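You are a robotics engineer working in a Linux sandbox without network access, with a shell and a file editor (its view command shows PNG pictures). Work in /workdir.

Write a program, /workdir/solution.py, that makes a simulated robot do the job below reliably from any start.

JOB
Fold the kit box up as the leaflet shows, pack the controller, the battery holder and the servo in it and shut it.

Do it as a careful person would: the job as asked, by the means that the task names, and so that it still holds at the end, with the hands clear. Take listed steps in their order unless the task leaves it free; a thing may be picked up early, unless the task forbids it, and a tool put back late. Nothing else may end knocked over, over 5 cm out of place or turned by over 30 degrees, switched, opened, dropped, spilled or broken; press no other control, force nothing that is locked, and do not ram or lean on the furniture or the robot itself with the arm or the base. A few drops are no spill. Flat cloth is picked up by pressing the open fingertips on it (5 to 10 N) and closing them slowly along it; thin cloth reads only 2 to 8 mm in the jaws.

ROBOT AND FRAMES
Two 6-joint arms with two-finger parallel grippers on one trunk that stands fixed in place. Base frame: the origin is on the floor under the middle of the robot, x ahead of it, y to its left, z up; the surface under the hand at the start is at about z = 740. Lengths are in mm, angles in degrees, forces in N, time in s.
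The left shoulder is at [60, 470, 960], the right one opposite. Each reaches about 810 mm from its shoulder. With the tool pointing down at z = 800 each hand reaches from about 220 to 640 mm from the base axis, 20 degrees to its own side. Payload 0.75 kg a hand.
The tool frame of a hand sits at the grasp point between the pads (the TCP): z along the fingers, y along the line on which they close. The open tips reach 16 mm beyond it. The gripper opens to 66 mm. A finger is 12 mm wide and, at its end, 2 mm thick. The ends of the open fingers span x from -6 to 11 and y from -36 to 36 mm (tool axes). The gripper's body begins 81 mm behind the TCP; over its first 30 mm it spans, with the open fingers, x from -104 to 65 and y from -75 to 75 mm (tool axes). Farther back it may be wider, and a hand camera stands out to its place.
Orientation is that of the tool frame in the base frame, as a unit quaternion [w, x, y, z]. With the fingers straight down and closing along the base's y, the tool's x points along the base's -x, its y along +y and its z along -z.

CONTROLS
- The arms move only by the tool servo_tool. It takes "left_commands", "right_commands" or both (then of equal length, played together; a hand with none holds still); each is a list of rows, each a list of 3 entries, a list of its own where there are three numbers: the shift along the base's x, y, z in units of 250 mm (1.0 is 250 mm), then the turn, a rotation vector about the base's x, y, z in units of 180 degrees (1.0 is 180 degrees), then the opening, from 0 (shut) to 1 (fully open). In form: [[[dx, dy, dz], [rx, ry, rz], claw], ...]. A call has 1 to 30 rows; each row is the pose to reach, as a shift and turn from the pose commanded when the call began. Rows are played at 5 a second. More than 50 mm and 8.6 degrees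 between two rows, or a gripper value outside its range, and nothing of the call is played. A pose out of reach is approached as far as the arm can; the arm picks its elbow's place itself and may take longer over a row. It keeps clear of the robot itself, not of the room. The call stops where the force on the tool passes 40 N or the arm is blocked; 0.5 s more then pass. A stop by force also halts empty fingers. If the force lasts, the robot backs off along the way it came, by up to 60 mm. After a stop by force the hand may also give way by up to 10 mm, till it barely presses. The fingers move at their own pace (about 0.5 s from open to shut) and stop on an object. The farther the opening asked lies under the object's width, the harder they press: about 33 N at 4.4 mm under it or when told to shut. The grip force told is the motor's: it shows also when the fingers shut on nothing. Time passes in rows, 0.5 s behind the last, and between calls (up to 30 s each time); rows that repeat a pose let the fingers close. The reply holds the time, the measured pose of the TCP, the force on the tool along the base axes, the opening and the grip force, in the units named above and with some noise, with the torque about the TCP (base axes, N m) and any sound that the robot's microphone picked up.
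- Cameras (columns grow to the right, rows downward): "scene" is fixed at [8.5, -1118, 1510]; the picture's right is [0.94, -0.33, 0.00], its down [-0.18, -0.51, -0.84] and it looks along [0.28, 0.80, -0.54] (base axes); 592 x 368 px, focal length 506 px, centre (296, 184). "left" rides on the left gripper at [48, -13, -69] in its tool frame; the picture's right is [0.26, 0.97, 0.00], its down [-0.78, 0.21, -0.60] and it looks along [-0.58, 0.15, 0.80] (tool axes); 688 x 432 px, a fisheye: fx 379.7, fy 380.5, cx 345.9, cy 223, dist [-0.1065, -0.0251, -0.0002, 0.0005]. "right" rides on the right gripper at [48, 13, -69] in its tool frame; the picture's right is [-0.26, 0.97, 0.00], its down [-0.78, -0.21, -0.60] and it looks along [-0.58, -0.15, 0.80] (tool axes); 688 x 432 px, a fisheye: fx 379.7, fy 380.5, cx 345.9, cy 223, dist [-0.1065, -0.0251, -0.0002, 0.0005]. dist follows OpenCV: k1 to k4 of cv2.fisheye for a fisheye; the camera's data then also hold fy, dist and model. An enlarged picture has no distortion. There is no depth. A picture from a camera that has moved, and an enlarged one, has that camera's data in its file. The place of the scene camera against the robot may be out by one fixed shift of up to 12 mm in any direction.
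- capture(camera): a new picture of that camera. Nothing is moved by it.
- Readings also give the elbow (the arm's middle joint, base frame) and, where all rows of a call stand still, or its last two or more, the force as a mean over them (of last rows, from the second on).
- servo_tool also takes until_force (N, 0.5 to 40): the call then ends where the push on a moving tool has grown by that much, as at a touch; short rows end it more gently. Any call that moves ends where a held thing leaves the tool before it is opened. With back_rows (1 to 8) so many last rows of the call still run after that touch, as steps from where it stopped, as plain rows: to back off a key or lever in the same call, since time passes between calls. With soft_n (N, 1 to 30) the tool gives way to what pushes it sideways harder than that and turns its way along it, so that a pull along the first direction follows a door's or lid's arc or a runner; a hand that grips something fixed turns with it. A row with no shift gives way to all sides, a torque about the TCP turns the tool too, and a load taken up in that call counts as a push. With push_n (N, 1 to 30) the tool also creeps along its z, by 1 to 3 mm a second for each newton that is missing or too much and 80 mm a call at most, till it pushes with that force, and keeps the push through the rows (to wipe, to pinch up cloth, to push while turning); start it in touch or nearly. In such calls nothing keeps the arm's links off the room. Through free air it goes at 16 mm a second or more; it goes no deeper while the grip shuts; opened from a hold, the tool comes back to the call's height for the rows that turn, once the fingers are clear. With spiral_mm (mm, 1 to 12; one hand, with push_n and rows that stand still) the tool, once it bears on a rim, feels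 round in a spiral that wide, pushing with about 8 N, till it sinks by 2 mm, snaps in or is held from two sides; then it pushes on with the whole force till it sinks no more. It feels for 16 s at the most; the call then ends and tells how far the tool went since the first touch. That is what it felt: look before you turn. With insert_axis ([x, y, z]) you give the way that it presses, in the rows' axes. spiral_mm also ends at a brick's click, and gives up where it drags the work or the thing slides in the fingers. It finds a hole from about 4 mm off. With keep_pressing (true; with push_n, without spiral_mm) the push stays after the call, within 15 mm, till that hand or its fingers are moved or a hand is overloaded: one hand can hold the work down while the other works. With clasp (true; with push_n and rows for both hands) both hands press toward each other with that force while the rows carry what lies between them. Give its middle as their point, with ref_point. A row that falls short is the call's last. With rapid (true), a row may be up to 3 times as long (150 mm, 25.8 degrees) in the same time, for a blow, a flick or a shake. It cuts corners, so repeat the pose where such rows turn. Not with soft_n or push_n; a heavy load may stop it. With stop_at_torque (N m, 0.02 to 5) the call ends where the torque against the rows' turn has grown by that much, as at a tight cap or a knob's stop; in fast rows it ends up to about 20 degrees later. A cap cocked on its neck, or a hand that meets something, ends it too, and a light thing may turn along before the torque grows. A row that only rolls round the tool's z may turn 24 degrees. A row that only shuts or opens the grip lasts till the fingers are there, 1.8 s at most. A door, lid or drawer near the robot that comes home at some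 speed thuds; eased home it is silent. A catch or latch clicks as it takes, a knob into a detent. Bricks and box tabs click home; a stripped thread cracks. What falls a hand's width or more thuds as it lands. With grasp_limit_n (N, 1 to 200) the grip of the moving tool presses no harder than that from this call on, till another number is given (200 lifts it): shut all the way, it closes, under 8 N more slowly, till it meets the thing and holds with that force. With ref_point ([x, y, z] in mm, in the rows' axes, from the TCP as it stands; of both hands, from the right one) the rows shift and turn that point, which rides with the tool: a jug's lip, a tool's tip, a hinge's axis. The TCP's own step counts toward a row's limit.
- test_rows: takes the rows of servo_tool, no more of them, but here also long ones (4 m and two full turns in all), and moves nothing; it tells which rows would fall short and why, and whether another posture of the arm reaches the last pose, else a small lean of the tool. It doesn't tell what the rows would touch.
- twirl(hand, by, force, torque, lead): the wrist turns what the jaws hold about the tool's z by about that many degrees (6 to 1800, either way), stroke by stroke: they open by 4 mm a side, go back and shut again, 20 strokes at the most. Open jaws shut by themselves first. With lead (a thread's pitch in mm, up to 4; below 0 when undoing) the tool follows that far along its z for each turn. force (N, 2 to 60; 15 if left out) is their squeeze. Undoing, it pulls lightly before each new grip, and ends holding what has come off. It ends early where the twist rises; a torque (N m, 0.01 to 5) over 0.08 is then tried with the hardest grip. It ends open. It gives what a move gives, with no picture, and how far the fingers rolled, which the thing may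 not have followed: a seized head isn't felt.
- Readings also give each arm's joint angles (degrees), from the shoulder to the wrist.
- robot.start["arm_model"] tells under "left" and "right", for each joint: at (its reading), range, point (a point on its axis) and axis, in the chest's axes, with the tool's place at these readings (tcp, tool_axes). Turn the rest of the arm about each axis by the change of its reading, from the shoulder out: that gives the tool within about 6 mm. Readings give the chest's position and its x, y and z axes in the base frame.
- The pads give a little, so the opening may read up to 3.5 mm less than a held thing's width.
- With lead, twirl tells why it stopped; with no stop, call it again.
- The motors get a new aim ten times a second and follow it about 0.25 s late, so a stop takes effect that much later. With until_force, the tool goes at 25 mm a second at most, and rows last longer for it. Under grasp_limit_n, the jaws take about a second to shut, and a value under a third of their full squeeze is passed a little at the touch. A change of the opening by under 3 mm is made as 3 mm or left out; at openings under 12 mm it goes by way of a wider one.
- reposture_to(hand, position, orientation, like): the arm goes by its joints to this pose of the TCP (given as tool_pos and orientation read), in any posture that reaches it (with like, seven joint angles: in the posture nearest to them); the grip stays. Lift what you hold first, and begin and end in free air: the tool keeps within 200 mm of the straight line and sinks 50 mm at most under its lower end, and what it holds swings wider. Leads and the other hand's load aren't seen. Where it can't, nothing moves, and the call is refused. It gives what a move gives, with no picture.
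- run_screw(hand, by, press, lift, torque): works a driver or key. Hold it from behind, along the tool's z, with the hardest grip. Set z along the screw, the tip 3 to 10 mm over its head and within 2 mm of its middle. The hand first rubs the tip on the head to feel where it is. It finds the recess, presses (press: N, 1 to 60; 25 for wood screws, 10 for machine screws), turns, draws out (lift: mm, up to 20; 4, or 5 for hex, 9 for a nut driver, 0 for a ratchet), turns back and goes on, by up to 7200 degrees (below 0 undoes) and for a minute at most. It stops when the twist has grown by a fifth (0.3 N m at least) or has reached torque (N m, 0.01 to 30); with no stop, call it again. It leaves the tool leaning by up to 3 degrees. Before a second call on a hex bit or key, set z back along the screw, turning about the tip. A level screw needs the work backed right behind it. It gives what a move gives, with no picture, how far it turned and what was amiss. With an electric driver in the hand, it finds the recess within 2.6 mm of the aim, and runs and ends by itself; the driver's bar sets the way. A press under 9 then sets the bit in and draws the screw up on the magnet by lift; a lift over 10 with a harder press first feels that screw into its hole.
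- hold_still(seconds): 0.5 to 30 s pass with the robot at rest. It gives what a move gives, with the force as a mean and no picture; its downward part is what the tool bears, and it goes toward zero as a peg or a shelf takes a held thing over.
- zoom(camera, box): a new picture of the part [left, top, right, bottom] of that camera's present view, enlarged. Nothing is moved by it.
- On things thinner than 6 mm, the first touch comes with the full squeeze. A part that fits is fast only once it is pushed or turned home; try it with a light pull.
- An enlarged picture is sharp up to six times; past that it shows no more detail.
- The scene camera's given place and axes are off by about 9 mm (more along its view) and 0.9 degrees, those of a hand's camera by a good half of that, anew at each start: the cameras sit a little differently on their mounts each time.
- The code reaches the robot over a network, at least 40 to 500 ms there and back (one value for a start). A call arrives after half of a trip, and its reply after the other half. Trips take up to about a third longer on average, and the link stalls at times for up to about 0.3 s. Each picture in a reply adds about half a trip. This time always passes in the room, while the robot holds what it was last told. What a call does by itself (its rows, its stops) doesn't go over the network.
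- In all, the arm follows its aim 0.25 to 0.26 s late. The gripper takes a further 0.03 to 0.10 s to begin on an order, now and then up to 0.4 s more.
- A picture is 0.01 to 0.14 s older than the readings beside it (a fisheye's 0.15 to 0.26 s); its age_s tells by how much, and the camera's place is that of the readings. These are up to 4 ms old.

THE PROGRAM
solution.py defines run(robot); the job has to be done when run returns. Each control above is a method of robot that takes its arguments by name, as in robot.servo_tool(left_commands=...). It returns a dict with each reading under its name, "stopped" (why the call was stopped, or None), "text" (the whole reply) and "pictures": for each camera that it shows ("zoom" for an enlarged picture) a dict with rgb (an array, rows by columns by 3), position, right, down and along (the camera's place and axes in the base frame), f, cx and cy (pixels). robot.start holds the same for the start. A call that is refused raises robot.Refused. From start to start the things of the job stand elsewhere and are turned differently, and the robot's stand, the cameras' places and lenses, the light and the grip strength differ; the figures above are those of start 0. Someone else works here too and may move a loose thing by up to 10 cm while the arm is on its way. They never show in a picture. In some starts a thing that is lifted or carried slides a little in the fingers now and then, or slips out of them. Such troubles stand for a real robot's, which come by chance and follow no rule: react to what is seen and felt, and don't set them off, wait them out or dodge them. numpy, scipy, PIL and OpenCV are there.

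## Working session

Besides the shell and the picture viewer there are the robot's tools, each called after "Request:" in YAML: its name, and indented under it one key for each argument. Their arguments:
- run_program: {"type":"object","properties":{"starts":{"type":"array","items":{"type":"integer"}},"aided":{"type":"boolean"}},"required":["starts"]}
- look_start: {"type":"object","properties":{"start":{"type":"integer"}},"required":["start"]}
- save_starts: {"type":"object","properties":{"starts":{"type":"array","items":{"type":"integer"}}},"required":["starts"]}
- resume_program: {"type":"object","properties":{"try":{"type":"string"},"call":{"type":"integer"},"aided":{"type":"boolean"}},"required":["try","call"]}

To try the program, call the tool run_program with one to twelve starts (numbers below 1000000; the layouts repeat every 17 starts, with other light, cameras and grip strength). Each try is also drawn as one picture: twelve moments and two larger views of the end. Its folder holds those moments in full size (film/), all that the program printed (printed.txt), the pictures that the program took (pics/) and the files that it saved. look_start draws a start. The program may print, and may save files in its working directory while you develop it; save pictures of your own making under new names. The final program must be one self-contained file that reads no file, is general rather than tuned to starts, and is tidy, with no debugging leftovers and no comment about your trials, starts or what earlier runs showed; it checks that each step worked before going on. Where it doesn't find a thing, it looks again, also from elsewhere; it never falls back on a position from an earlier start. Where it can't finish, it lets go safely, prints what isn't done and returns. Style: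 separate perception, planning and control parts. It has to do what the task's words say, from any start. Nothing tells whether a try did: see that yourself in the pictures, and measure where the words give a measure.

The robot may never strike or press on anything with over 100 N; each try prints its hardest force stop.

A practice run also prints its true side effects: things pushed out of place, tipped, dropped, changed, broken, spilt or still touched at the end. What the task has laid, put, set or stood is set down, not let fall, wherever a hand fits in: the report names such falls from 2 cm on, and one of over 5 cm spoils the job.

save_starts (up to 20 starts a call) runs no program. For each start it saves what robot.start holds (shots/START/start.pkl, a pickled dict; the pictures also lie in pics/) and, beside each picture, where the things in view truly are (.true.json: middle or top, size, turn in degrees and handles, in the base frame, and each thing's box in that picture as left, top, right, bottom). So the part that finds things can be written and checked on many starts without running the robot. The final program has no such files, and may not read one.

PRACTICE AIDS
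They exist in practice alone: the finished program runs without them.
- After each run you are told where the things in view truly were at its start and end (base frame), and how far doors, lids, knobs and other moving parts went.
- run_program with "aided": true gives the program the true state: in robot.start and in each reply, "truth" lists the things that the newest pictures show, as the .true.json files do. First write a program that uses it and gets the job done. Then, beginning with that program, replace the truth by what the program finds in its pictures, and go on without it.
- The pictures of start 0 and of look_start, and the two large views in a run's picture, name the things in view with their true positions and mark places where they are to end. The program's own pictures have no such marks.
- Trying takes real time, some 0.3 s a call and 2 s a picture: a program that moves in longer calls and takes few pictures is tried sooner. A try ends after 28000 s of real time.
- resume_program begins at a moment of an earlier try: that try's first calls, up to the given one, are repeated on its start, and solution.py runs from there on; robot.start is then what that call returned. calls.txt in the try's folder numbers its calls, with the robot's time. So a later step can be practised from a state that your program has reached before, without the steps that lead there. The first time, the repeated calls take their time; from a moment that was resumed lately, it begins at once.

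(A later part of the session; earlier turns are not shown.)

```bash
cd /workdir && cat src/e_job.py
```

```text
# ----------------------------------------------------------------------------------------
# Job: looking, moving and holding, as all steps need them
# ----------------------------------------------------------------------------------------

BASE = on_table((0, 0, 0))
REST = {"left": tip((400, 115, 75), attitude(71, -8, 25), FULL_OPENING),
        "right": tip((370, -310, 130), attitude(70, 0, -10), FULL_OPENING)}
ASIDE = {**REST, "left": tip((330, 280, 150), attitude(-45), FULL_OPENING)}
FULL_SQUEEZE = 200


def apart(place, other):
    """How far two places differ, in mm; a degree counts as 2.5 mm."""
    return np.abs(np.subtract(place[:3], other[:3]) * [1, 1, 2.5]).max()


class Bench:
    """The robot at its table, with what it knows of the things there."""

    def __init__(self, robot):
        self.robot = robot
        self.calibrations = {name: Calibration(name, robot.start) for name in SIDES}
        self.motion = Motion(robot, self.calibrations)
        self.arms = self.motion.arms
        self.tracker, self.room = Tracker(self.calibrations), Room()
        self.parts, self.postures, self.dropped = {}, {}, set()
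        self.front_grip = None
        for name in SIDES:
            self.calibrations[name].seat_camera(Picture(name, robot.start["pictures"][name]))

    def picture(self, camera):
        picture = Picture(camera, self.robot.capture(camera=camera)["pictures"][camera])
        if camera in SIDES and not self.calibrations[camera].seated and self.arms[camera].width > FULL_OPENING - 1:
            self.calibrations[camera].seat_camera(picture)
        return picture

    def look(self, hand):
        return self.tracker.update(self.picture(hand))

    def confirm(self, hand):
        """A last look before touching: the box must still be where the hand's way was planned for."""
        expected = self.tracker.place
        self.look(hand)
        if apart(expected, self.tracker.place) > 20:
            raise Failed("the box has moved")

    def measure(self, hinge, hand):
        """A hinge's angle, from where the hand is or else from other sides."""
        frames = panel_frames(self.tracker.angles)
        middle = frames[hinge].apply(PANELS[hinge].outline.mean(0))
        choices = [((yaw,), -2 * abs(about_z(yaw)[:, 0] @ frames[hinge].R[:, 2])) for yaw in range(0, 360, 45)]
        self.look(hand)
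        while self.tracker.doubt(hinge) > 4:
            if len(choices) < 5:
                raise Failed(f"the {hinge} does not show")
            best = self.choose(hand, lambda yaw: [view_towards(middle, yaw, middle[2] + 95)], choices)
            choices = [choice for choice in choices if choice[0] != best]
            self.go(100, **{hand: view_towards(middle, *best, middle[2] + 95)})
            self.look(hand)
        return self.tracker.angles[hinge]

    def jostled(self):
        self.tracker.moved(self.tracker.place, 4)

    def do(self, frame=None, squeeze=FULL_SQUEEZE, **paths):
        """Follow paths that are given in the box frame or in another."""
        self.motion.play({name: placed(frame or self.tracker.box, path) for name, path in paths.items()}, grasp_limit_n=squeeze)

    def go(self, height=70, frame=None, **targets):
        """Through free air, at a height or above it, to waypoints."""
        targets = {name: placed(frame or self.tracker.box, [target])[0] for name, target in targets.items()}
        paths = {name: transit(self.arms[name], target, height)
                 for name, target in targets.items() if not self.is_at(name, target, 1)}
        if paths:
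            self.motion.play(paths, free=True)

    def is_at(self, hand, point, tolerance):
        arm = self.arms[hand]
        return np.abs(np.r_[arm.goal.twist_to(point.pose), arm.opening - point.opening, arm.push - point.push]).max() < tolerance

    def rest(self, hand, places=REST):
        """The hand's resting place in the box frame."""
        return placed(self.tracker.box.inverse() @ BASE, [places[hand]])[0]

    def strain(self, hand, path, frame=None, other=None):
        """The path's strain while the other hand stays or goes to a waypoint in the box frame."""
        idle = self.arms[OTHER[hand]]
        other = placed(self.tracker.box, [other])[0] if other else Waypoint(idle.goal, idle.opening, FAST)
        return strain(self.arms[hand], placed(frame or self.tracker.box, path), other, self.room)

    def choose(self, hand, plan, choices, frame=None, other=None):
        """The choice whose path, plan(*choice), suits the hand best."""
        return min(choices, key=lambda choice: choice[1] + self.strain(hand, plan(*choice[0]), frame, other))[0]

    def best_attitude(self, hand, plan, choices, frame=None, other=None):
        return attitude(*self.choose(hand, lambda *lean: plan(attitude(*lean)), choices, frame, other))

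    def hold_down(self, hand, hold, height=70, **targets):
        """One hand presses on the box, unless it does so already, while the other goes to a waypoint."""
        if self.is_at(hand, placed(self.tracker.box, hold)[-1], 7):
            self.go(height, **targets)
        else:
            self.go(height, **{hand: hold[0]}, **targets)
            self.do(**{hand: hold})

    def hold_front(self):
        """The left hand takes the double front wall, unless it has it already."""
        if self.front_grip is None:
            path = hold_front(self.best_attitude("left", hold_front, leaning((0,), (-10, 0, -20))))
            self.go(left=path[0]._replace(opening=FULL_OPENING))
            self.confirm("left")
            self.front_grip = self.grip("left", path, WALL_THICKNESS)
        return self.front_grip

    def grip(self, hand, path, width, frame=None, squeeze=FULL_SQUEEZE):
        """Follow a path that shuts on a thing of a width; gives the grip at the height where it took hold."""
        arm = self.arms[hand]
        self.do(frame, squeeze, **{hand: path})
        if not max(1, width - 4.5) < arm.width < width + 4.5:
            raise Failed(f"the {hand} hand has shut on {arm.width:.0f} mm, not on {width:.0f} mm")
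        return lifted(path[-1], arm.pose.p[2] - arm.goal.p[2])

    def release_front(self):
        if self.front_grip is not None:
            grip, self.front_grip = self.front_grip, None
            self.do(left=let_go(grip, 30, 42))

    def carry_box(self, hand, grip, place):
        """Slide the box, held by a grip, to a place."""
        if apart(place, self.tracker.place) > 6:
            self.motion.play({hand: carry(grip, self.tracker.place, place, self.tracker.angles, self.room)})
            self.tracker.moved(place, 6)

    def back_off(self):
        """Both hands loosen their hold and draw back from the box. Fingers that are shut on nothing stay shut."""
        self.front_grip = None
        for step in (15, 15, 40):
            low = {name: Waypoint(arm.pose, min(arm.width + 20, FULL_OPENING) * (arm.width > 1), BRISK)
                   for name, arm in self.arms.items() if arm.pose.p[2] < TABLE_Z + 100 or arm.width < FULL_OPENING - 10}
            if low:
                with suppress(Failed):
                    self.motion.play({name: dwell(loose, 0.4) + [loose._replace(pose=loose.pose @ Pose(-step * UP))]
                                      for name, loose in low.items()}, grasp_limit_n=FULL_SQUEEZE)
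        self.tracker.moved(self.tracker.place, 12)
        self.tracker.folded("floor", 0, 0.5)


# ----------------------------------------------------------------------------------------
# Job: the steps. Each starts from what is seen and raises Failed unless it has worked.
# ----------------------------------------------------------------------------------------

FOLDING_PLACE, PACKING_PLACE, SHUTTING_PLACE = (400, -55, -4), (400, 85, -4), (380, -30, -8)
TAB_PLACES = {"far wing": (392, -48, -14), "near wing": (400, -48, -2), "flap": (400, -48, -2)}
SEARCH_POINTS = ((360, 300), (510, 280), (370, 130), (520, 120), (350, -10), (500, -10), (620, 220), (430, 420))
LEAST_EAR = {1: 78, -1: 84}
PART_SQUEEZE = 20
ATTEMPTS = 8


def require(condition, complaint):
    if not condition:
        raise Failed(complaint)


class Job(Bench):
    def steps(self):
        return [("find the box", self.survey),
                *[(f"get the {name} out of the way", partial(self.clear_away, name)) for name in PARTS],
                ("raise one side", partial(self.raise_sides, 1)),
                ("raise the other side", partial(self.raise_sides, 2)),
                *[(f"fold in the {ear_name(s, end)}", partial(self.fold_ear, s, end)) for end in (-1, 1) for s in (-1, 1)],
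                ("roll in the front wall", self.fold_front),
                ("see that the back ears are still in", self.check_back_ears),
                *[(f"fold up the {tab}", partial(self.fold_tab, tab)) for tab in TAB_PLACES],
                *[(f"pack the {name}", partial(self.pack, name)) for name in PACKING],
                ("shut the lid", self.shut_lid)]

    def attempt(self, title, step):
        for _ in range(ATTEMPTS):
            try:
                step()
                return True
            except (Failed, self.robot.Refused, np.linalg.LinAlgError) as trouble:
                print(f"Could not {title}: {trouble}.")
                self.back_off()
                with suppress(Failed):
                    self.look_round()
        return False

    def look_round(self):
        """Both hands look where the box is and how far its panels stand up."""
        views = {"left": view_towards((400, -20, 0), -75, 170), "right": view_towards((400, -160, 0), 75, 170)}
        height = 230 if self.lid_turn() > 35 else 150
        self.go(height, BASE, **views)
        for hand in SIDES:
            self.look(hand)
        for hinge in HINGES:
            if self.tracker.doubt(hinge) > 6 and hinge != "top":
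                with suppress(Failed):
                    self.measure(hinge, "left" if PANELS[hinge].crease[1] > 0 or self.lid_turn() > 35 else "right")
                self.go(height, BASE, **views)

    def survey(self):
        """Finds the flat box and, from several views of it, calibrates the arms and maps the table."""
        scene = self.picture("scene")
        self.tracker.moved(locate_box(scene, scene.told, self.tracker.angles, FOLDING_PLACE, np.arange(-180, 180, 6)), 30)
        y = self.tracker.place[1]
        left, pictures = max(y + 170, 20), []
        for views in ((((300, left - 20, 150), (-45, 0, 0)), ((300, y - 160, 150), (45, 0, 0))),
                      (((420, left + 30, 120), (-115, 5, 20)), ((440, y - 180, 120), (120, 10, -15))),
                      (((360, left, 110), (-90, 0, 10)), ((360, y - 130, 110), (80, 0, -5)))):
            self.go(0, BASE, **{hand: tip(point, attitude(*lean), FULL_OPENING) for hand, (point, lean) in zip(SIDES, views)})
            for picture in map(self.picture, SIDES):
                if self.calibrations[picture.camera].seated and self.tracker.update(picture):
                    pictures.append(picture)
        require(all(sum(picture.camera == hand for picture in pictures) > 1 for hand in SIDES), "it does not show")
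        self.room.add_blank(self.tracker.box)
        for picture in pictures:
            self.scan(picture)

    # The parts

    def scan(self, picture):
        """Note the bare table and the parts in a picture; gives the parts that it shows."""
        camera = self.calibrations[picture.camera].camera_of(picture)
        self.room.add(picture, camera)
        seen = {}
        for name in PARTS:
            for part in TUMBLED[name] * (name in self.dropped) + [PARTS[name]]:
                place = find_part(picture, camera, part)
                if place is not None:
                    seen[name], self.postures[name] = place, part
                    break
        self.parts.update(seen)
        return seen

    def search(self, wanted):
        """The left hand looks over the table until wanted() holds."""
        for turned, (x, y) in product((0, -70), SEARCH_POINTS):
            if wanted():
                return
            yaw = heading(*([x, y] - shoulder(SIDES["left"])[:2])) + turned
            with suppress(Failed):
                self.go(100, BASE, left=view_towards((x, y, 0), yaw, 170), right=REST["right"])
                self.scan(self.picture("left"))
        require(wanted(), "it is nowhere to be seen")

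    def view_part(self, hand, name, place, grip):
        """The part's place as seen from close by, with its yaw counted as in the place expected."""
        self.parts.pop(name, None)
        for view in views_of(grip):
            self.go(75, on_table(place), **{hand: view})
            seen = self.scan(self.picture(hand)).get(name)
            if seen is not None:
                return np.r_[seen[:2], place[2] + wrap(seen[2] - place[2], 180)]
        raise Failed("it is not where it was")

    def plan_grip(self, hand, name):
        """Cost and lean of a hand's best grip on a part."""
        there, aside = on_table(self.parts[name]), self.rest(OTHER[hand], ASIDE)
        return min((own + self.strain(hand, [part_grip(self.postures[name], *lean)], there, aside), lean)
                   for lean, own in GRIP_CHOICES)

    def move_part(self, hand, name, targets, height, tolerance):
        """A hand carries a part, with the fingertips at a height, to the one of targets() that
        suits it best, sets it down and sees that it lies there. A tumbled part cannot be told
        from a black neighbour, so it is enough that the fingers have held it all the way."""
        self.go(100, BASE, **{OTHER[hand]: ASIDE[OTHER[hand]]})
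        for _ in range(ATTEMPTS):
            expected, part = self.parts[name], self.postures[name]
            grip = part_grip(part, *self.plan_grip(hand, name)[1])
            place = self.view_part(hand, name, expected, grip)
            if apart(place, expected) < 25 and part is self.postures[name]:
                break
        target = min(targets(), key=lambda spot: self.strain(hand, [grip], on_table(spot)))
        held = self.grip(hand, close_on(grip, 50), part.width, on_table(place), PART_SQUEEZE)
        del self.parts[name]
        try:
            self.set_down(hand, part, held, target, height)
        except Failed:
            self.dropped.add(name)
            if self.arms[hand].width > part.width - 4:
                self.set_down(hand, part, held, place, height)
            raise
        self.parts[name] = np.array(target[:3])
        if part is PARTS[name]:
            require(apart(self.view_part(hand, name, target, grip), target) < tolerance, "it lies askew")

    def set_down(self, hand, part, held, place, height):
        self.go(height, on_table(place), **{hand: lifted(held, 10)})
        require(self.arms[hand].width > part.width - 8, "it has slipped out of the fingers")
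        down = dwell(held._replace(speed=SLOW, push=-2 * UP), 0.8)
        self.do(on_table(place), PART_SQUEEZE, **{hand: down + let_go(held, part.width + 10, 25)})
< truncated lines 296-344 >
..."Cost, yaw and lean of the right hand for pinching a back ear here and tipping it up at the folding place."""
        there, rest = on_table(self.folding_place()), self.rest("left")
        return min((own + self.strain("right", slit_pinch(s, yaw, roll, lean)[2:3], other=rest)
                    + self.strain("right", start_side(s, yaw, lean), there, rest), yaw, lean)
                   for (yaw, roll, lean), own in leaning((90, -90), (1.3,), (0, -10, -20)))

    def fetch_by_ear(self, s):
        """The right hand pinches a flat back ear from edge to edge and slides the box to the folding place.
        A fingertip that sticks before the slit was pressed too hard, one that skates over it too lightly."""
        _, yaw, lean = self.plan_pinch(s)
        right, force = self.arms["right"], 4.0 - 0.5 * s
        for roll in (1.5, 0.3, 2.7, -0.9):
            pinch = slit_pinch(s, yaw, roll, lean, force)
            self.go(right=lifted(pinch[0], 30), left=self.rest("left"))
            self.confirm("right")
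            with suppress(Stopped):
                self.do(right=pinch)
                if abs(right.width - EAR_WIDTH) < 0.6:
                    break
            force *= 0.6 if right.width > EAR_WIDTH else 1.2
            self.do(right=let_go(pinch[2], pinch[2].opening, 10))
            self.jostled()
        else:
            raise Failed("the fingers get no hold of the ear")
        self.carry_box("right", lifted(pinched_side(s, yaw, lean, 0), 5), self.folding_place())
        require(right.width > EAR_WIDTH - 1.5, "it has slipped out of the fingers")
        return yaw, lean

    def start_side(self, s):
        path = start_side(s, *self.fetch_by_ear(s))
        self.tracker.folded(side_name(s), 14, 7)
        self.tracker.folded(ear_name(s, -1), 0, 3)
        self.do(right=path)
        self.jostled()
        require(self.measure(side_name(s), "right") > 9, "it lies flat again")

    def return_to_station(self):
        """Brings the box back to the folding place if it has got away from there."""
        place, angles = self.folding_place(), self.tracker.angles
        if apart(place, self.tracker.place) < 32:
            return
        standing = [s for s in ACROSS if angles[side_name(s)] > 60]
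        if not standing:
            s = min(ACROSS, key=lambda s: angles[side_name(s)])
            self.do(right=let_go(pinched_side(s, *self.fetch_by_ear(s), 0), 58))
            return
        ways = [(hand, hold_side(s, -45 * side, angles[side_name(s)], attitude(yaw, 0, -20 * side)))
                for (hand, side), s, yaw in product(SIDES.items(), standing, (90, -90))]
        frames = self.tracker.box, on_table(place)
        hand, path = min(ways, key=lambda way: sum(self.strain(*way, frame, self.rest(OTHER[way[0]])) for frame in frames))
        self.go(**{hand: path[0], OTHER[hand]: lifted(self.rest(OTHER[hand]), 40)})
        grip = self.grip(hand, path, CARD)
        self.carry_box(hand, lifted(grip, 2), place)
        self.do(**{hand: let_go(grip, FULL_OPENING, 70)})
        self.look(hand)

    def fold_side(self, s):
        hold = HOLD_FLOOR["left"]
        leans = leaning((90, -90), (15 * s, 10 * s, 5 * s, 0), (0, -10, -20, -30), 6)
        there, back = fold_over(s, self.best_attitude("right", lambda R: fold_over(s, R)[0], leans, other=hold[-1]))
        self.hold_down("left", hold, right=there[0])
        self.confirm("right")
        self.tracker.folded(side_name(s), 72, 25)
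        for end in (-1, 1):
            self.tracker.folded(ear_name(s, end), -22, 10)
        self.do(right=there)
        self.robot.hold_still(seconds=8)
        self.do(right=back)
        self.jostled()
        require(self.measure(side_name(s), "right") >= 78, "it leans outwards")

    def fold_ear(self, s, end):
        self.return_to_station()
        self.swing_in(s, end, HOLD_ENDS["right" if end > 0 else "left"])

    def check_back_ears(self):
        """The back wall cannot come up under an ear that has been pushed outwards."""
        for s in ACROSS:
            ear = ear_name(s, -1)
            self.tracker.folded(ear, self.tracker.angles[ear], 8)
            if self.measure(ear, "right") < LEAST_EAR[-1]:
                hold = [self.hold_front()._replace(push=-10 * UP)]
                self.do(left=hold)
                self.swing_in(s, -1, hold)

    def swing_in(self, s, end, hold):
        hand, ear = "left" if end > 0 else "right", ear_name(s, end)
        plan = partial(swing_ear, s, end, 141 if end > 0 else 147)
        leans = leaning((-90, 90), (-10 * s,), (20 * end, 30 * end))
        there, back = plan(*self.choose(hand, lambda *lean: plan(*lean)[0], leans, other=hold[-1]))
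        self.hold_down(OTHER[hand], hold, **{hand: there[0]})
        self.tracker.folded(ear, 75, 25)
        self.tracker.folded(side_name(s), self.tracker.angles[side_name(s)], 4)
        self.do(**{hand: there})
        self.robot.hold_still(seconds=6)
        self.do(**{hand: back})
        self.jostled()
        require(self.measure(ear, hand) >= LEAST_EAR[end], "it springs open")

    def fold_front(self):
        self.return_to_station()
        if self.tracker.angles["front"] < 25:
            self.start_front()
        if not self.motion.clicks:
            if self.rolled() < 30:
                self.sink_front_ears()
            self.roll_front()
        path = square_wall(self.best_attitude("left", square_wall, leaning((90, -90), (0, -10))))
        self.go(left=path[0])
        self.do(left=path)
        require(self.arms["left"].pose.p[2] > TABLE_Z + WALL - 10, "it does not stay up")
        self.do(left=path[:1])
        require(self.motion.clicks, "its tabs have not clicked home")
        self.jostled()
        for hinge in TRAY_HINGES:
            self.tracker.folded(hinge, 90, 1)

    def start_front(self):
        """Tips the tray so that its front end stays off the table, and raises the front wall from below."""
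        plan = partial(tip_tray, self.tracker.angles["near side"], 42)
        path = plan(self.best_attitude("left", plan, leaning((90, -90), (0,), (25, 15)), other=HOLD_ENDS["right"][-1]))
        self.hold_down("right", HOLD_ENDS["right"], left=path[0])
        self.tracker.folded("back", 9, 5)
        self.do(left=path, squeeze=5)
        under, up = raise_front()
        self.go(110, left=under[0])
        self.do(left=under)
        self.go(40, right=lifted(HOLD_FLOOR["right"][0], 10))
        self.do(right=HOLD_FLOOR["right"])
        self.tracker.folded("front", 35, 20)
        self.do(left=up)
        self.go(0, left=roll_in(40, 0)[0]._replace(opening=FULL_OPENING))
        self.jostled()
        require(self.measure("front", "left") >= 25, "it lies flat again")

    def rolled(self):
        """How far the inner wall has come over: 0 when flat, 180 when home."""
        return max(0, self.tracker.angles["top"] + self.tracker.angles["inner"])

    def sink_front_ears(self):
        """A side that leans outwards lifts its ear into the inner wall's way, so both ears are pushed down."""
        for s in ACROSS:
            path = hold_ear(s, self.best_attitude("left", partial(hold_ear, s), leaning((0,), (-10, -20, -30))))
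            self.hold_down("right", HOLD_FLOOR["right"], 110 if s > 0 else 70, left=path[0])
            grip = self.grip("left", path, CARD)
            down = lifted(grip, -3, CREEP)._replace(push=-9 * UP - 2 * s * ALONG_U)
            self.do(left=dwell(down, 1.0) + let_go(down, 36, 38))
            self.tracker.folded(side_name(s), 90, 2)

    def roll_front(self):
        """Rolls the inner wall over the ears and squeezes it home. The joints' friction counts as force and
        may cut a stroke short; the jaws' width tells whether more are needed."""
        def work(stroke):
            with suppress(Stopped):
                self.do(left=stroke, right=HOLD_FLOOR["right"][-1:])
                return True
            return False

        path = roll_in(self.tracker.angles["front"], self.rolled())
        self.hold_down("right", HOLD_FLOOR["right"], 110, left=path[0])
        for hinge in ("front", "top", "inner"):
            self.tracker.folded(hinge, 45, 20)
        self.do(left=path)
        if not work(bite_wall(15)):
            work(bite_wall(25))
        for _ in range(3):
            if self.arms["left"].width > WALL_THICKNESS + 2.5:
                work(rock_wall())
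        require(abs(self.arms["left"].width - WALL_THICKNESS) < 3, "the inner wall does not go in")
        self.do(right=[lifted(HOLD_FLOOR["right"][0], 28)])
        self.do(left=seat_wall(), squeeze=5)
        if not self.motion.clicks:
            for hinge, angle in (("front", 68), ("top", 60), ("inner", 80)):
                self.tracker.folded(hinge, angle, 13)
            self.jostled()
            self.go(0, left=view_towards((0, 90, 30), -30, 110))
            require(self.measure("front", "left") > 78, "it springs open again")

    # The lid

    def tilt_tray(self, wish):
        """The left hand slides the tray to a place and tips it forward, which lifts the lid off the table."""
        grip = self.hold_front()
        self.carry_box("left", lifted(grip, 2), station(wish, self.tracker.angles, self.room))
        right = Waypoint(self.tracker.box.inverse() @ self.arms["right"].goal, FULL_OPENING, FAST)
        self.do(left=[grip._replace(push=-15 * UP), tilted(grip._replace(push=-15 * UP), 17)],
                right=[lifted(right, max(0, 165 - right.pose.p[2]), FAST)])
        self.tracker.folded("floor", 16, 2)
        self.tracker.folded("back", self.tracker.angles["back"], 3)

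    def lid_frame(self, lowered=0.0):
        """The lid as it hangs, a little low to be safe, or on its way down to the table."""
        angles = self.tracker.angles
        angles["back"] -= 3
        return panel_frames({hinge: angle * (1 - lowered) for hinge, angle in angles.items()})["lid"]

    def lower_tray(self, **paths):
        self.do(left=[self.front_grip._replace(push=-10 * UP)], **paths)
        self.tracker.folded("floor", 0, 0.5)

    def fold_tab(self, tab):
        least = 68 if tab == "flap" else 87.5
        if self.tracker.angles[tab] >= least and self.tracker.doubt(tab) < 4:
            return
        self.tilt_tray(TAB_PLACES[tab])
        leans = leaning((0,), (0, 10, 20)) if tab == "flap" else leaning((90,), (0,), (0, -10, 10, 20, -20))
        catch, lid = partial(catch_tab, tab, self.tracker.angles[tab]), self.tracker.box @ self.lid_frame()
        catch = catch(self.best_attitude("right", lambda R: catch(R)[1:], leans, lid))
        self.go(165, lid, right=catch[0])
        self.confirm("right")
        self.tracker.folded(tab, 70, 28)
        self.do(right=placed(self.lid_frame(), catch))
        for _ in range(2):
            if self.arms["right"].width > 4.5:
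                self.do(right=placed(self.lid_frame(), grip_anew(catch[-1])))
        require(1 < self.arms["right"].width < 8, "the fingers have missed it")
        if tab == "flap":
            self.bend_flap(leans)
        else:
            self.crease_wing(tab, leans)
        self.tracker.folded("back", 0, 3)
        self.tracker.folded("lid", 0, 2)
        self.jostled()
        require(self.measure(tab, "right") >= least, "it leans outwards")

    def bend_flap(self, leans):
        lid = self.tracker.box @ self.lid_frame()
        there, back = roll_tab("flap", 135, self.best_attitude("right", lambda R: roll_tab("flap", 135, R)[0], leans, lid))
        self.do(lid, right=there)
        self.robot.hold_still(seconds=8)
        self.do(lid, right=back)
        self.lower_tray()

    def crease_wing(self, wing, leans):
        R = self.best_attitude("right", lambda R: roll_tab(wing, 130, R)[0], leans)
        over, (flat, back) = roll_tab(wing, 130, R)[0], crease_wing(wing, R)
        down = [placed(self.lid_frame(lowered), over)[0] for lowered in (0.3, 0.65, 1)]
        self.lower_tray(right=down + over + flat + dwell(flat[-1], 1.6) + back)

    def lid_turn(self):
        """How far the lid has come over: 0 on the table, 180 when shut."""
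        return self.tracker.angles["back"] + self.tracker.angles["lid"]

    def shut_lid(self):
        home = behind_lid(89, 90, 0, speed=SLOW)
        if self.lid_turn() < 160:
            self.raise_lid()
            self.tuck_in()
        else:
            self.go(130, left=self.rest("left"), right=lifted(home, 70))
        self.lower_lid("lid", right=[home, home._replace(push=-2.5 * UP)])
        self.robot.hold_still(seconds=8)
        self.do(right=[home, lifted(home, 20, SLOW)])
        self.go(left=view_towards((0, 20, 50), -75, 110), right=self.rest("right"))
        require(not self.scan(self.picture("left")), "the parts still show")
        self.tracker.folded("back", 88, 1)
        self.tracker.folded("lid", 90, 20)
        self.jostled()
        self.measure("lid", "left")
        require(self.lid_turn() > 174, "it comes open again")

    def raise_lid(self):
        """The right hand goes behind the lid and stands it up while the left hand holds the tray."""
        def behind(out):
            angles = self.tracker.angles
            point = behind_lid(angles["back"], angles["lid"], FULL_OPENING, angles["floor"], 26)
            return point._replace(pose=point.pose.shifted(-out * ALONG_V))

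        self.hold_front()
        if self.lid_turn() < 35:
            self.tilt_tray(SHUTTING_PLACE)
        self.go(165, right=lifted(behind(45), 60 * (self.lid_turn() < 35)))
        self.confirm("right")
        self.do(right=[behind(45), behind(0)])
        way = [behind_lid(back, 0, FULL_OPENING) for back in (22, 37, 50, 62, 75, 88) if back > self.lid_turn()]
        for hinge in ("back", "lid"):
            self.tracker.folded(hinge, 45, 20)
        self.lower_tray(right=way + [behind_lid(89, 10, FULL_OPENING)])
        self.release_front()

    def tuck_in(self):
        """The right hand lowers the lid while the left one steadies the tray and then holds the flap back."""
        def lid(*angles):
            return [behind_lid(89, angle, np.interp(angle, [35, 55], [FULL_OPENING, 0]), speed=BRISK if angle < 60 else SLOW)
                    for angle in angles]

        self.go(0, left=STEADY_TRAY[0])
        self.do(left=STEADY_TRAY)
        self.lower_lid("wings", right=lid(22, 35, 45, 55))
        self.do(left=MAKE_WAY)
        self.lower_lid("wings", right=lid(63, 70))
        self.do(left=PUSH_FLAP)
        self.lower_lid("flap", left=GUIDE_FLAP, right=lid(75, 80))
        self.do(left=LEAVE_FLAP)

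    def lower_lid(self, what, **paths):
        right = self.arms["right"]
        self.do(**paths)
        require(right.pose.p[2] - right.goal.p[2] < 12, f"the {what} would not go in")


def run(robot):
    job = Job(robot)
    steps = job.steps()
    while steps and job.attempt(*steps[0]):
        del steps[0]
    job.back_off()
    print("Not done: " + "; ".join(title for title, _ in steps) if steps else "The box is folded, packed and shut.")
```

```bash
cd /workdir && grep -n "def roll_point" -A 110 src/d_planning.py; ls runs/097_start302 | head -80
```

```text
176:def roll_point(front, rolled, radius):
177-    """A point on the inner wall's outside, with the front wall at one angle and the rest rolled over it by another."""
178-    top = min(0.67 * rolled, 90)
179-    frames = panel_frames({**dict.fromkeys(HINGES, 0), "front": front, "top": top, "inner": rolled - top})
180-    return frames["inner"].apply([0, INNER_CREASE + radius, 0])
181-
182-
183-def raise_front():
184-    """The outer finger goes under the inner wall's end, stands the front wall up and comes back."""
185-    def at(front, rolled, radius):
186-        return tip(roll_point(front, rolled, radius), attitude(0, 0, 35), FULL_OPENING, BRISK, ALONG_V)
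187-
188-    beside = at(2, 0, 64)
189-    under = [lifted(beside, 60), beside, at(3, 0, 38)]
190-    there = [at(front, 4 + front / 8, np.interp(front, [4, 55], [38, 32])) for front in np.linspace(12, 86, 7)]
191-    return under, there + there[-2:-5:-1]
192-
193-
194-def roll_in(front, rolled):
195-    """The inner finger takes the inner wall round and down while the outer one comes up behind the front wall.
196-    It strokes away from the two creases, so that the first folds fully and forces the ears down."""
197-    def at(front, rolled, radius, clear=0.0):
198-        point = roll_point(front, rolled, radius)
199-        lean = np.interp(front + rolled, [90, 150, 200, 260], [35, 18, 14, 0])
200-        behind = HALF_DEPTH + max(np.interp(rolled, [100, 130], [26, 1]), (WALL + 10) * cos(front + 3))
201-        opening = np.interp(rolled, [20, 90], [45, FULL_OPENING]) if rolled < 100 else (behind - point[1]) / cos(lean)
202-        push = np.interp(rolled, [15, 40, 100, 170], [0, 6, 6, 0]) * about_x(min(front + rolled, 180)) @ UP
203-        return tip(point + clear * ALONG_V, attitude(0, -10, lean), min(opening, FULL_OPENING), SLOW, -ALONG_V, push)
204-
205-    slack = (WALL - 22) * max(0.0, sin(79 - front - rolled))
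206-    start = at(front, rolled, 22, slack + 14)._replace(push=NO_PUSH)
207-    rise = [at(front + part * (86 - front), rolled + part * 14, 22, slack * (1 - part))._replace(speed=BRISK)
208-            for part in np.linspace(0, 1, 5)]
209-    stroke = zip(np.linspace(min(rolled + 28, 145), 145, 11), np.linspace(24, 44, 11).clip(max=36))
210-    return [lifted(start, 30), start] + rise + [at(87, angle, radius) for angle, radius in stroke]
211-
212-
213-WALL_V, WALL_THICKNESS = 83.0, 8.4
214-
215-
216-def round_wall(inner, height, lean=0, outer=HALF_DEPTH + 1.5):
217-    return tip((0, inner, height), attitude(0, -10, lean), outer - inner, SLOW, -ALONG_V)
218-
219-
220-def on_wall(v, height, lean=0):
221-    return tip((0, v, height), attitude(0, -10, lean), 0, SLOW)
222-
223-
224-def bite_wall(height):
225-    return [round_wall(62, height + 2), round_wall(66, height), round_wall(74, height)] + dwell(on_wall(80, height - 1), 0.6)
226-
227-
228-def rock_wall():
229-    """The jaws open, sink to the rolled wall's foot, shut again and rock, which works the inner wall's tabs
230-    over the floor to their slots."""
231-    return (dwell(round_wall(55, 13, outer=100), 0.8) + [round_wall(58, 11, -3), round_wall(64, 11, -5), round_wall(72, 11, -5)]
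232-            + dwell(on_wall(80, 12, -5), 0.8) + [point for lean in (0, 5, 8) for point in dwell(on_wall(81, 13, lean), 0.6)]
233-            + [on_wall(WALL_V, 12)])
234-
235-
236-def seat_wall():
237-    """With a light grip on the double wall: down, so that its tabs go into the slots; then up and away,
238-    wide open in case it springs apart."""
239-    down = on_wall(WALL_V, 7)._replace(speed=CREEP, push=-7 * UP)
240-    away = [on_wall(WALL_V, 9)] + let_go(on_wall(WALL_V, 10), FULL_OPENING, 80)
241-    return dwell(on_wall(WALL_V, 12), 0.6) + dwell(down, 0.8) + away
242-
243-
244-def square_wall(R):
245-    """Shut fingers, set across the double wall's top, press it level."""
246-    down = tip((0, WALL_V - 2, WALL + CARD), R, 0, SLOW, push=-11 * UP)
247-    return [lifted(down, 22), lifted(down, 2, SLOW)] + dwell(down, 0.8)
248-
249-
250-def close_on(grip, height):
251-    """The fingers come down round a thing, settle and shut."""
252-    return [lifted(grip, height, FAST)] + dwell(grip, 0.6) + dwell(grip._replace(opening=0), 0.6)
253-
254-
255-def hold_front(R):
256-    return close_on(tip((0, WALL_V, 25), R, 48), 42)
257-
258-
259-def hold_ear(s, R):
260-    return close_on(tip((s * 48, EAR_CREASE - 3, 35), R, 36), 35)
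261-
262-
263-def hold_side(s, v, angle, R):
264-    return close_on(tip((s * (HALF_WIDTH + 30 * cos(angle)), v, 30), R, 36), 38)
265-
266-
267-def grip_anew(grip):
268-    return dwell(grip._replace(opening=13), 0.4) + dwell(grip, 0.6)
269-
270-
271-def let_go(grip, opening, height=45):
272-    loose = grip._replace(opening=opening, push=NO_PUSH)
273-    return dwell(loose, 0.4) + [lifted(loose, height)]
274-
275-
276-PACKING = {"controller": (0, -41), "battery holder": (-33, 27), "servo": (44, 27)}
277-PARKING_Y = 262.0
278-GRIP_CHOICES = [((yaw, pitch, roll), (pitch / 20) ** 2 + (roll / 5) ** 2)
279-                for yaw in (0, 180) for pitch in (0, 12, -12, 24, -24, 35, -35) for roll in (0, 5, -5, 10, -10)]
280-
281-
282-def part_grip(part, yaw, pitch, roll):
283-    """In a part's frame: the open hand round it, with the fingers passing its middle."""
284-    R = attitude(yaw, pitch, roll)
285-    return tip((8 * R[0, 2], 0, 6 - 0.4 * abs(roll)), R, min(part.width + 20, FULL_OPENING), BRISK)
286-
c001_scene.jpg
c003_left.jpg
c004_right.jpg
c006_left.jpg
c007_right.jpg
c009_left.jpg
c010_right.jpg
c012_left.jpg
c014_left.jpg
c016_left.jpg
c021_left.jpg
c023_left.jpg
c028_left.jpg
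c030_left.jpg
c035_left.jpg
c037_right.jpg
c042_right.jpg
c047_left.jpg
c048_right.jpg
c050_right.jpg
c053_right.jpg
c056_right.jpg
c060_right.jpg
c062_right.jpg
c065_right.jpg
c068_right.jpg
c072_right.jpg
c078_right.jpg
c083_right.jpg
c085_right.jpg
c091_left.jpg
c096_left.jpg
c106_left.jpg
c121_left.jpg
c122_right.jpg
c123_left.jpg
c125_left.jpg
c127_left.jpg
c129_left.jpg
c131_left.jpg
c148_left.jpg
c149_right.jpg
c154_right.jpg
c163_left.jpg
c164_right.jpg
c165_left.jpg
c167_left.jpg
c169_left.jpg
c171_left.jpg
c173_left.jpg
c183_left.jpg
c184_right.jpg
c193_left.jpg
c194_right.jpg
c199_right.jpg
c208_left.jpg
c209_right.jpg
c218_left.jpg
c219_right.jpg
c229_left.jpg
c230_right.jpg
calls.txt
film
film.png
log.txt
moves.txt
pics
printed.txt
rec.pkl
solution.py
state_1.pkl
state_10.pkl
state_2.pkl
state_3.pkl
state_4.pkl
state_5.pkl
state_6.pkl
state_7.pkl
state_8.pkl
state_9.pkl
```

```bash
cd /workdir && cat dev/front.py; python3 dev/front.py $(ls runs | grep -E '^(096|097)_'); cat src/b_tracking.py
```

```text
import glob,re,sys
for d in sorted(sum([glob.glob(f'/workdir/runs/{p}*') for p in sys.argv[1:]],[])):
    try: T=open(d+'/moves.txt').read()
    except: continue
    m=re.search(r'## \d+ roll in the front wall\n(.*?)(\n## |\Z)',T,re.S)
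    if not m: continue
    L=[re.sub(r' +',' ',l).replace('[ ','[').replace('. ',' ') for l in m[1].split('\n')]
    k=next((i for i,l in enumerate(L) if 'look' in l),0)
    out=[]
    for l in L[k+2:]:
        if 'click' in l: out.append('CLICK%d'%l.count('click'))
        elif '!!' in l and 'left the tool' not in l: out.append('STOP')
        g=re.match(r' \d+ t\d+ l~? \[(.*?)\].*w([\d.]+) (\d+)N',l)
        if g: out.append('%s,%s w%s'%(*g[1].split()[1:],g[2]))
        if ' l~' in l: break
    print(d.split('/')[-1][:3],d.split('start')[-1].ljust(4),' | '.join(out[:-1]))
096 211  81,37 w2.1 | 79,69 w36.0
096 212  82,37 w2.3 | 80,72 w36.0
096 213  79,39 w2.5 | 78,71 w36.4
096 214  82,36 w2.1 | 81,69 w36.1
096 215  80,38 w3.0 | 78,74 w36.3
096 216  79,39 w2.2 | 79,72 w36.1
096 217  80,38 w2.5 | 78,71 w36.0
096 223  82,38 w2.1 | 78,74 w36.1
097 300  81,37 w2.0 | 80,70 w36.1
097 302  81,37 w2.1 | 79,69 w35.9
097 303  81,38 w2.3 | 79,72 w35.9
097 304  80,38 w2.2 | 77,72 w36.2
097 306  80,36 w2.6 | 79,72 w35.7
097 308  81,40 w2.7 | 78,75 w35.5
097 310  81,36 w1.9 | 78,70 w36.0
097 317  80,37 w2.4 | 79,74 w36.3


# ----------------------------------------------------------------------------------------
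# Perception: the box, found by fitting the rims of its panels to the edges of the card
# ----------------------------------------------------------------------------------------

class CardEdges:
    """The places in a picture where pale card ends in a brown cut or against the table."""

    TURN_WEIGHT = 25.0

    def __init__(self, picture):
        blue = picture.smooth[..., 2]
        rows, columns = np.nonzero(cv2.Canny(blue.astype(np.uint8), 40, 60, L2gradient=True))
        slope = np.gradient(cv2.GaussianBlur(blue, (0, 0), 1.0))
        normals = -unit(np.stack([slope[1][rows, columns], slope[0][rows, columns]], axis=1))

        def off_card(inside, near, far, outside):
            def warm(colour):
                ratio = (colour + 1) / (inside + 1)
                return (ratio[..., 2] < 0.75) & (ratio[..., 0] > 1.2 * ratio[..., 2])
            return (near - far)[..., 2] * is_pale(inside) * (warm(far) | warm(outside))

        pixels, peak = strongest_step(picture, np.stack([columns, rows], axis=1), normals, 1.5, off_card)
        keep = (peak > 18) & ~value_at(grown(picture.dark_masses(), 4), pixels)
        self.pixels, self.normals = pixels[keep], normals[keep]
        self.tree = cKDTree(np.hstack([self.pixels, self.TURN_WEIGHT * self.normals]))

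    def nearest(self, pixels, normals):
        """For each pixel the nearest like edge: how far along the normal, and how far in all."""
        if not len(self.pixels):
            return np.zeros(len(pixels)), np.full(len(pixels), np.inf)
        index = self.tree.query(np.hstack([pixels, self.TURN_WEIGHT * normals]))[1]
        step = self.pixels[index] - pixels
        across = (step * normals).sum(1)
        beside = np.maximum(np.linalg.norm(step - across[:, None] * normals, axis=1) - 4, 0)
        alike = (self.normals[index] * normals).sum(1) > 0.85
        return across, np.where(alike, np.hypot(across, beside), np.inf)


class Rims:
    """Points along the outlines of all panels, and which of them a camera can make out."""

    CORNER = np.array([-160, -360])

    def __init__(self):
        self.map = np.full((580, 320), -1, np.int32)
        loops = [(k, panel.outline) for k, panel in enumerate(PANELS.values())]
        for k, outline in loops:
            cv2.fillPoly(self.map, [np.rint(outline[:, :2] - self.CORNER).astype(np.int32)], k)
        loops += [(0, slot) for slot in SLOTS]
        for slot in SLOTS:
            cv2.fillPoly(self.map, [np.rint(slot[:, :2] - self.CORNER).astype(np.int32)], -1)
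        samples = [(k, a + unit(b - a) * step, unit(b - a))
                   for k, outline in loops for a, b in zip(outline, np.roll(outline, -1, axis=0))
                   for length in [np.linalg.norm(b - a)] if length > 10
                   for step in np.linspace(4, length - 4, int(length / 5))]
        self.panel, self.points, self.along = map(np.array, zip(*samples))
        self.outward = np.cross(self.along, UP)
        self.cut = self.panel_at(self.points + 1.6 * self.outward) < 0
        self.moved_by = np.array([[hinge in chain_of(name) for hinge in HINGES] for name in PANELS])[self.panel]

    def panel_at(self, points):
        cell = np.rint(points[:, :2] - self.CORNER).clip(0, np.array(self.map.shape[::-1]) - 1).astype(int)
        return self.map[cell[:, 1], cell[:, 0]]

    def first_card(self, frames, eye, points):
        """The panel that the ray from the eye through each point meets first, or -1, and how far beyond the point."""
        distance = np.linalg.norm(points - eye, axis=1)
        first, nearest = np.full(len(points), -1), np.full(len(points), np.inf)
        for k, frame in enumerate(frames.values()):
            origin, rays = frame.local(eye), (points - eye) @ frame.R / distance[:, None]
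            length = (CARD / 2 - origin[2]) / (rays[:, 2] + 1e-9)
            hit = (0 < length) & (length < nearest) & (self.panel_at(origin + length[:, None] * rays) == k)
            first[hit], nearest[hit] = k, length[hit]
        return first, nearest - distance

    def seen_from(self, eye, frames):
        """Indices and places of the rim points that show from the eye, the directions along the rims and
        those away from the pale card. An outer wall that faces the table takes on its colour, so that its
        rim shows only against other card."""
        pale = np.array([name not in OUTER_WALLS or frame.local(eye)[2] > 0 or frame.R[2, 2] < -0.5
                         for name, frame in frames.items()] + [False])
        R = np.array([frame.R for frame in frames.values()])[self.panel]
        points, along, outward = (np.einsum("nij,nj->ni", R, v) for v in (self.points, self.along, self.outward))
        points += np.array([frame.p for frame in frames.values()])[self.panel]
        back, sign = unit(eye - points), np.where(pale[self.panel], 1, -1)[:, None]
        facing = (back * R[:, :, 2]).sum(1)
        near_side = R[:, :, 2] * np.sign(facing)[:, None] * CARD / 2
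        creased = outward * ~self.cut[:, None]
        unhidden = self.first_card(frames, eye, points + near_side - 2 * creased)[1] > -1
        points += sign * near_side + 0.3 * CARD * creased
        before_card = pale[self.first_card(frames, eye, points + 2.5 * outward)[0]]
        shows_cut = self.cut & ((back * outward).sum(1) > 0.25)
        shows = np.where(pale[self.panel], shows_cut | ~before_card, shows_cut & before_card)
        index = np.nonzero(unhidden & (np.abs(facing) > 0.06) & shows)[0]
        return index, points[index], along[index], (sign * outward)[index]


RIMS = Rims()
Sighting = namedtuple("Sighting", "camera angles information support count")


class BoxFit:
    """Fits the camera's pose in the box frame and the hinge angles to one picture."""

    def __init__(self, picture):
        self.picture, self.edges = picture, CardEdges(picture)
        open_view = is_pale(picture.smooth) | is_table(picture.smooth)
        self.clear = cv2.blur(open_view.astype(np.float32), (21, 21), borderType=cv2.BORDER_CONSTANT) > 0.55

    def match(self, camera, angles):
        """The rim points in clear view, with their distances to the picture's edges."""
        index, points, along, outward = RIMS.seen_from(camera.p, panel_frames(angles))
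        pixels, normals = edge_normals(lambda at: self.picture.project(camera.local(at)), points, along, points + outward)
        keep = value_at(self.clear, pixels)
        return index[keep], points[keep], pixels[keep], normals[keep], *self.edges.nearest(pixels[keep], normals[keep])

    def agreement(self, camera, angles, tolerance, hinge=None):
        """Rim points that lie on an edge, less half of those that do not."""
        index, *_, distance = self.match(camera, angles)
        if hinge:
            distance = distance[RIMS.moved_by[index, HINGES.index(hinge)]]
        return (1.5 * np.exp(-(distance / tolerance) ** 2) - 0.5).sum()

    def refine(self, camera, angles, prior, scales):
        """Robust Gauss-Newton steps; the prior is (camera, angles, information matrix). At the
        finest scale only those panels count of whose rim a good part is found."""
        for scale in scales:
            index, points, pixels, normals, across, distance = self.match(camera, angles)
            slope = np.stack([((self.picture.project(camera.local(points + step)) - pixels) * normals).sum(1)
                              for step in 0.1 * np.eye(3)], axis=1) * 10
            pivots, axes = hinge_lines(panel_frames(angles))
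            swing = (np.cross(axes, points[:, None] - pivots) * slope[:, None]).sum(2) * RIMS.moved_by[index]
            J = np.hstack([-slope, -np.radians(np.cross(points - camera.p, slope)), np.radians(swing)])
            noise = 1.0 + (1.0 + 2.0 * ~RIMS.cut[index]) * np.linalg.norm(slope, axis=1) * 0.5
            weight = 1 / (1 + (distance / scale) ** 2) ** 2 / (noise**2 + scale**2 / 4)
            on_edge, panel = distance < 1.0 + 1.2 * np.linalg.norm(slope, axis=1), RIMS.panel[index]
            if scale <= 2:
                weight *= (np.bincount(panel, on_edge - 0.4) > 1.5)[panel]
            information = J.T @ (J * weight[:, None])
            astray = np.r_[prior[0].twist_to(camera), [angles[name] - prior[1][name] for name in HINGES]]
            step = np.linalg.solve(information + prior[2], J.T @ (weight * across) - prior[2] @ astray)
            camera, angles = camera.nudged(step[:6]), {name: angles[name] + by for name, by in zip(HINGES, step[6:])}
        return Sighting(camera, angles, information, on_edge.sum() / max(len(index), 1), int(on_edge.sum()))

    def sight(self, camera, angles, covariance):
        """The best fit near a guess with the given covariance. Doubtful hinges are tried at all likely
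        angles, very doubtful ones that ride on each other in pairs."""
        prior, doubt = (camera, angles, np.linalg.inv(covariance)), dict(zip(HINGES, np.sqrt(np.diag(covariance)[6:])))
        camera, angles, *_ = self.refine(camera, angles, prior, (30, 20, 12, 8))
        groups = [pair for pair in (("front", "inner"), ("back", "lid")) if min(map(doubt.get, pair)) > 12]
        for group in groups + [(name,) for name in HINGES if doubt[name] > 4]:
            spans = [prior[1][name] + np.arange(-2.5 * doubt[name], 2.5 * doubt[name], 3.0 * len(group)) for name in group]
            tried = [angles] + [{**angles, **dict(zip(group, values))} for values in product(*spans)]
            angles = max(tried, key=lambda guess: self.agreement(camera, guess, 5 * len(group), group[0])
                         - sum(((guess[name] - prior[1][name]) / doubt[name]) ** 2 for name in group))
        return self.refine(camera, angles, prior, (8, 5, 3, 2.5, 2))


FARTHEST_BOX = 570.0


def locate_box(picture, camera, angles, near, yaws):
    """The box's rough place: where, within the arms' reach, its outline best matches the picture laid out on the table."""
    view = top_view(picture, camera)
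    pale, table = np.float32(is_pale(view)), np.float32(is_table(view))
    frames, half, best = panel_frames(angles), 100, (-np.inf, None)
    for yaw in yaws:
        box, inside = on_table([*near[:2], yaw]), np.zeros((2 * half + 1,) * 2, np.uint8)
        for name, panel in PANELS.items():
            rays = box.apply(frames[name].apply(panel.outline)) - camera.p
            shadow = camera.p + rays * (TABLE_Z - camera.p[2]) / np.minimum(rays[:, 2:], -20)
            cv2.fillPoly(inside, [np.rint((shadow - box.p)[:, 1::-1] / CELL + half).astype(np.int32)], 1)
        around = grown(inside, 4) & (inside == 0)
        score = sum(cv2.filter2D(evidence, -1, np.float32(mask), borderType=cv2.BORDER_CONSTANT)
                    for evidence, mask in ((0.3 * pale - table, inside), (table - pale, around)))
        score[TABLE_CELLS[..., 0] > FARTHEST_BOX] = -np.inf
        cell = np.unravel_index(score.argmax(), score.shape)
        if score[cell] > best[0]:
            best = (score[cell], np.array([*TABLE_CELLS[cell][:2], yaw]))
    return best[1]


class Tracker:
    """A Kalman filter over both arms' calibrations, the box's place and its hinge angles."""

    SCATTER = np.diag([1.0] * 3 + [0.25] * 3 + [0.2] * len(HINGES)) ** 2

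    def __init__(self, calibrations):
        self.calibrations = calibrations
        own, size = 3 + len(HINGES), len(Calibration.SPREAD)
        self.parts = {name: slice(own + k * size, own + (k + 1) * size) for k, name in enumerate(SIDES)}
        self.x = np.zeros(own + 2 * size)
        self.P = np.diag(np.r_[np.full(own, 0.2), Calibration.SPREAD, Calibration.SPREAD] ** 2)

    @property
    def place(self):
        return self.x[:3].copy()

    @property
    def box(self):
        return on_table(self.x[:3])

    @property
    def angles(self):
        return dict(zip(HINGES, self.x[3:]))

    def doubt(self, hinge):
        return np.sqrt(np.diag(self.P)[3 + HINGES.index(hinge)])

    def assume(self, index, value, doubt):
        self.x[index], self.P[index], self.P[:, index] = value, 0, 0
        self.P[index, index] = doubt**2

    def moved(self, place, doubt):
        """The box is now within so many mm of the place."""
        for index, share in enumerate((1, 1, 0.35)):
            self.assume(index, place[index], doubt * share)

    def folded(self, hinge, angle, doubt):
        self.assume(3 + HINGES.index(hinge), angle, doubt)

    def expected(self, name, q, x):
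        """The camera's pose in the box frame for a state, and the matrix of its and the angles' slopes."""
        def camera(state):
            return on_table(state[:3]).inverse() @ self.calibrations[name].camera(q, state[self.parts[name]])

        pose, H = camera(x), np.eye(len(self.SCATTER), len(x), -3)
        for k in [0, 1, 2, *range(len(x))[self.parts[name]]]:
            H[:6, k] = pose.twist_to(camera(x + 0.01 * (np.arange(len(x)) == k))) * 100
        return pose, H

    def sight(self, fit, q):
        """The best fit to a picture near the present state, with that state."""
        camera, H = self.expected(fit.picture.camera, q, self.x)
        return fit.sight(camera, self.angles, H @ self.P @ H.T + self.SCATTER), self.x.copy(), self.P.copy()

    def absorb(self, name, q, sighting):
        x = self.x
        for _ in range(2):
            camera, H = self.expected(name, q, x)
            weight = np.linalg.inv(H @ self.P @ H.T + self.SCATTER)
            misfit = np.r_[camera.twist_to(sighting.camera), list(sighting.angles.values()) - x[3:3 + len(HINGES)]]
            x = self.x + self.P @ H.T @ weight @ (misfit + H @ (x - self.x))
        learnt = weight - weight @ np.linalg.inv(weight + sighting.information) @ weight
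        self.x, self.P = x, self.P - self.P @ H.T @ learnt @ H @ self.P
        self.P = (self.P + self.P.T) / 2
        for name, part in self.parts.items():
            self.calibrations[name].errors = x[part].copy()

    def update(self, picture):
        """Update from a hand camera's picture and tell whether the box showed. Unless it shows
        clearly where it is expected, all of the picture is searched, as it may have been moved."""
        fit, calibration = BoxFit(picture), self.calibrations[picture.camera]
        q = calibration.joints_at(picture)
        tried = [self.sight(fit, q)]
        if tried[0][0].count < 35 or tried[0][0].support < 0.65:
            search = partial(locate_box, picture, calibration.camera(q), self.angles)
            place = search(self.place, self.place[2] + np.arange(-42, 43, 6))
            self.moved(search(place, place[2] + np.arange(-6, 7, 2)), 15)
            tried.append(self.sight(fit, q))
        for least, (self.sighting, self.x, self.P) in reversed(list(zip((0.48, 0.7), tried))):
            if self.sighting.count >= max(35, tried[0][0].count) and self.sighting.support >= least:
                self.absorb(picture.camera, q, self.sighting)
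                return True
        return False
```

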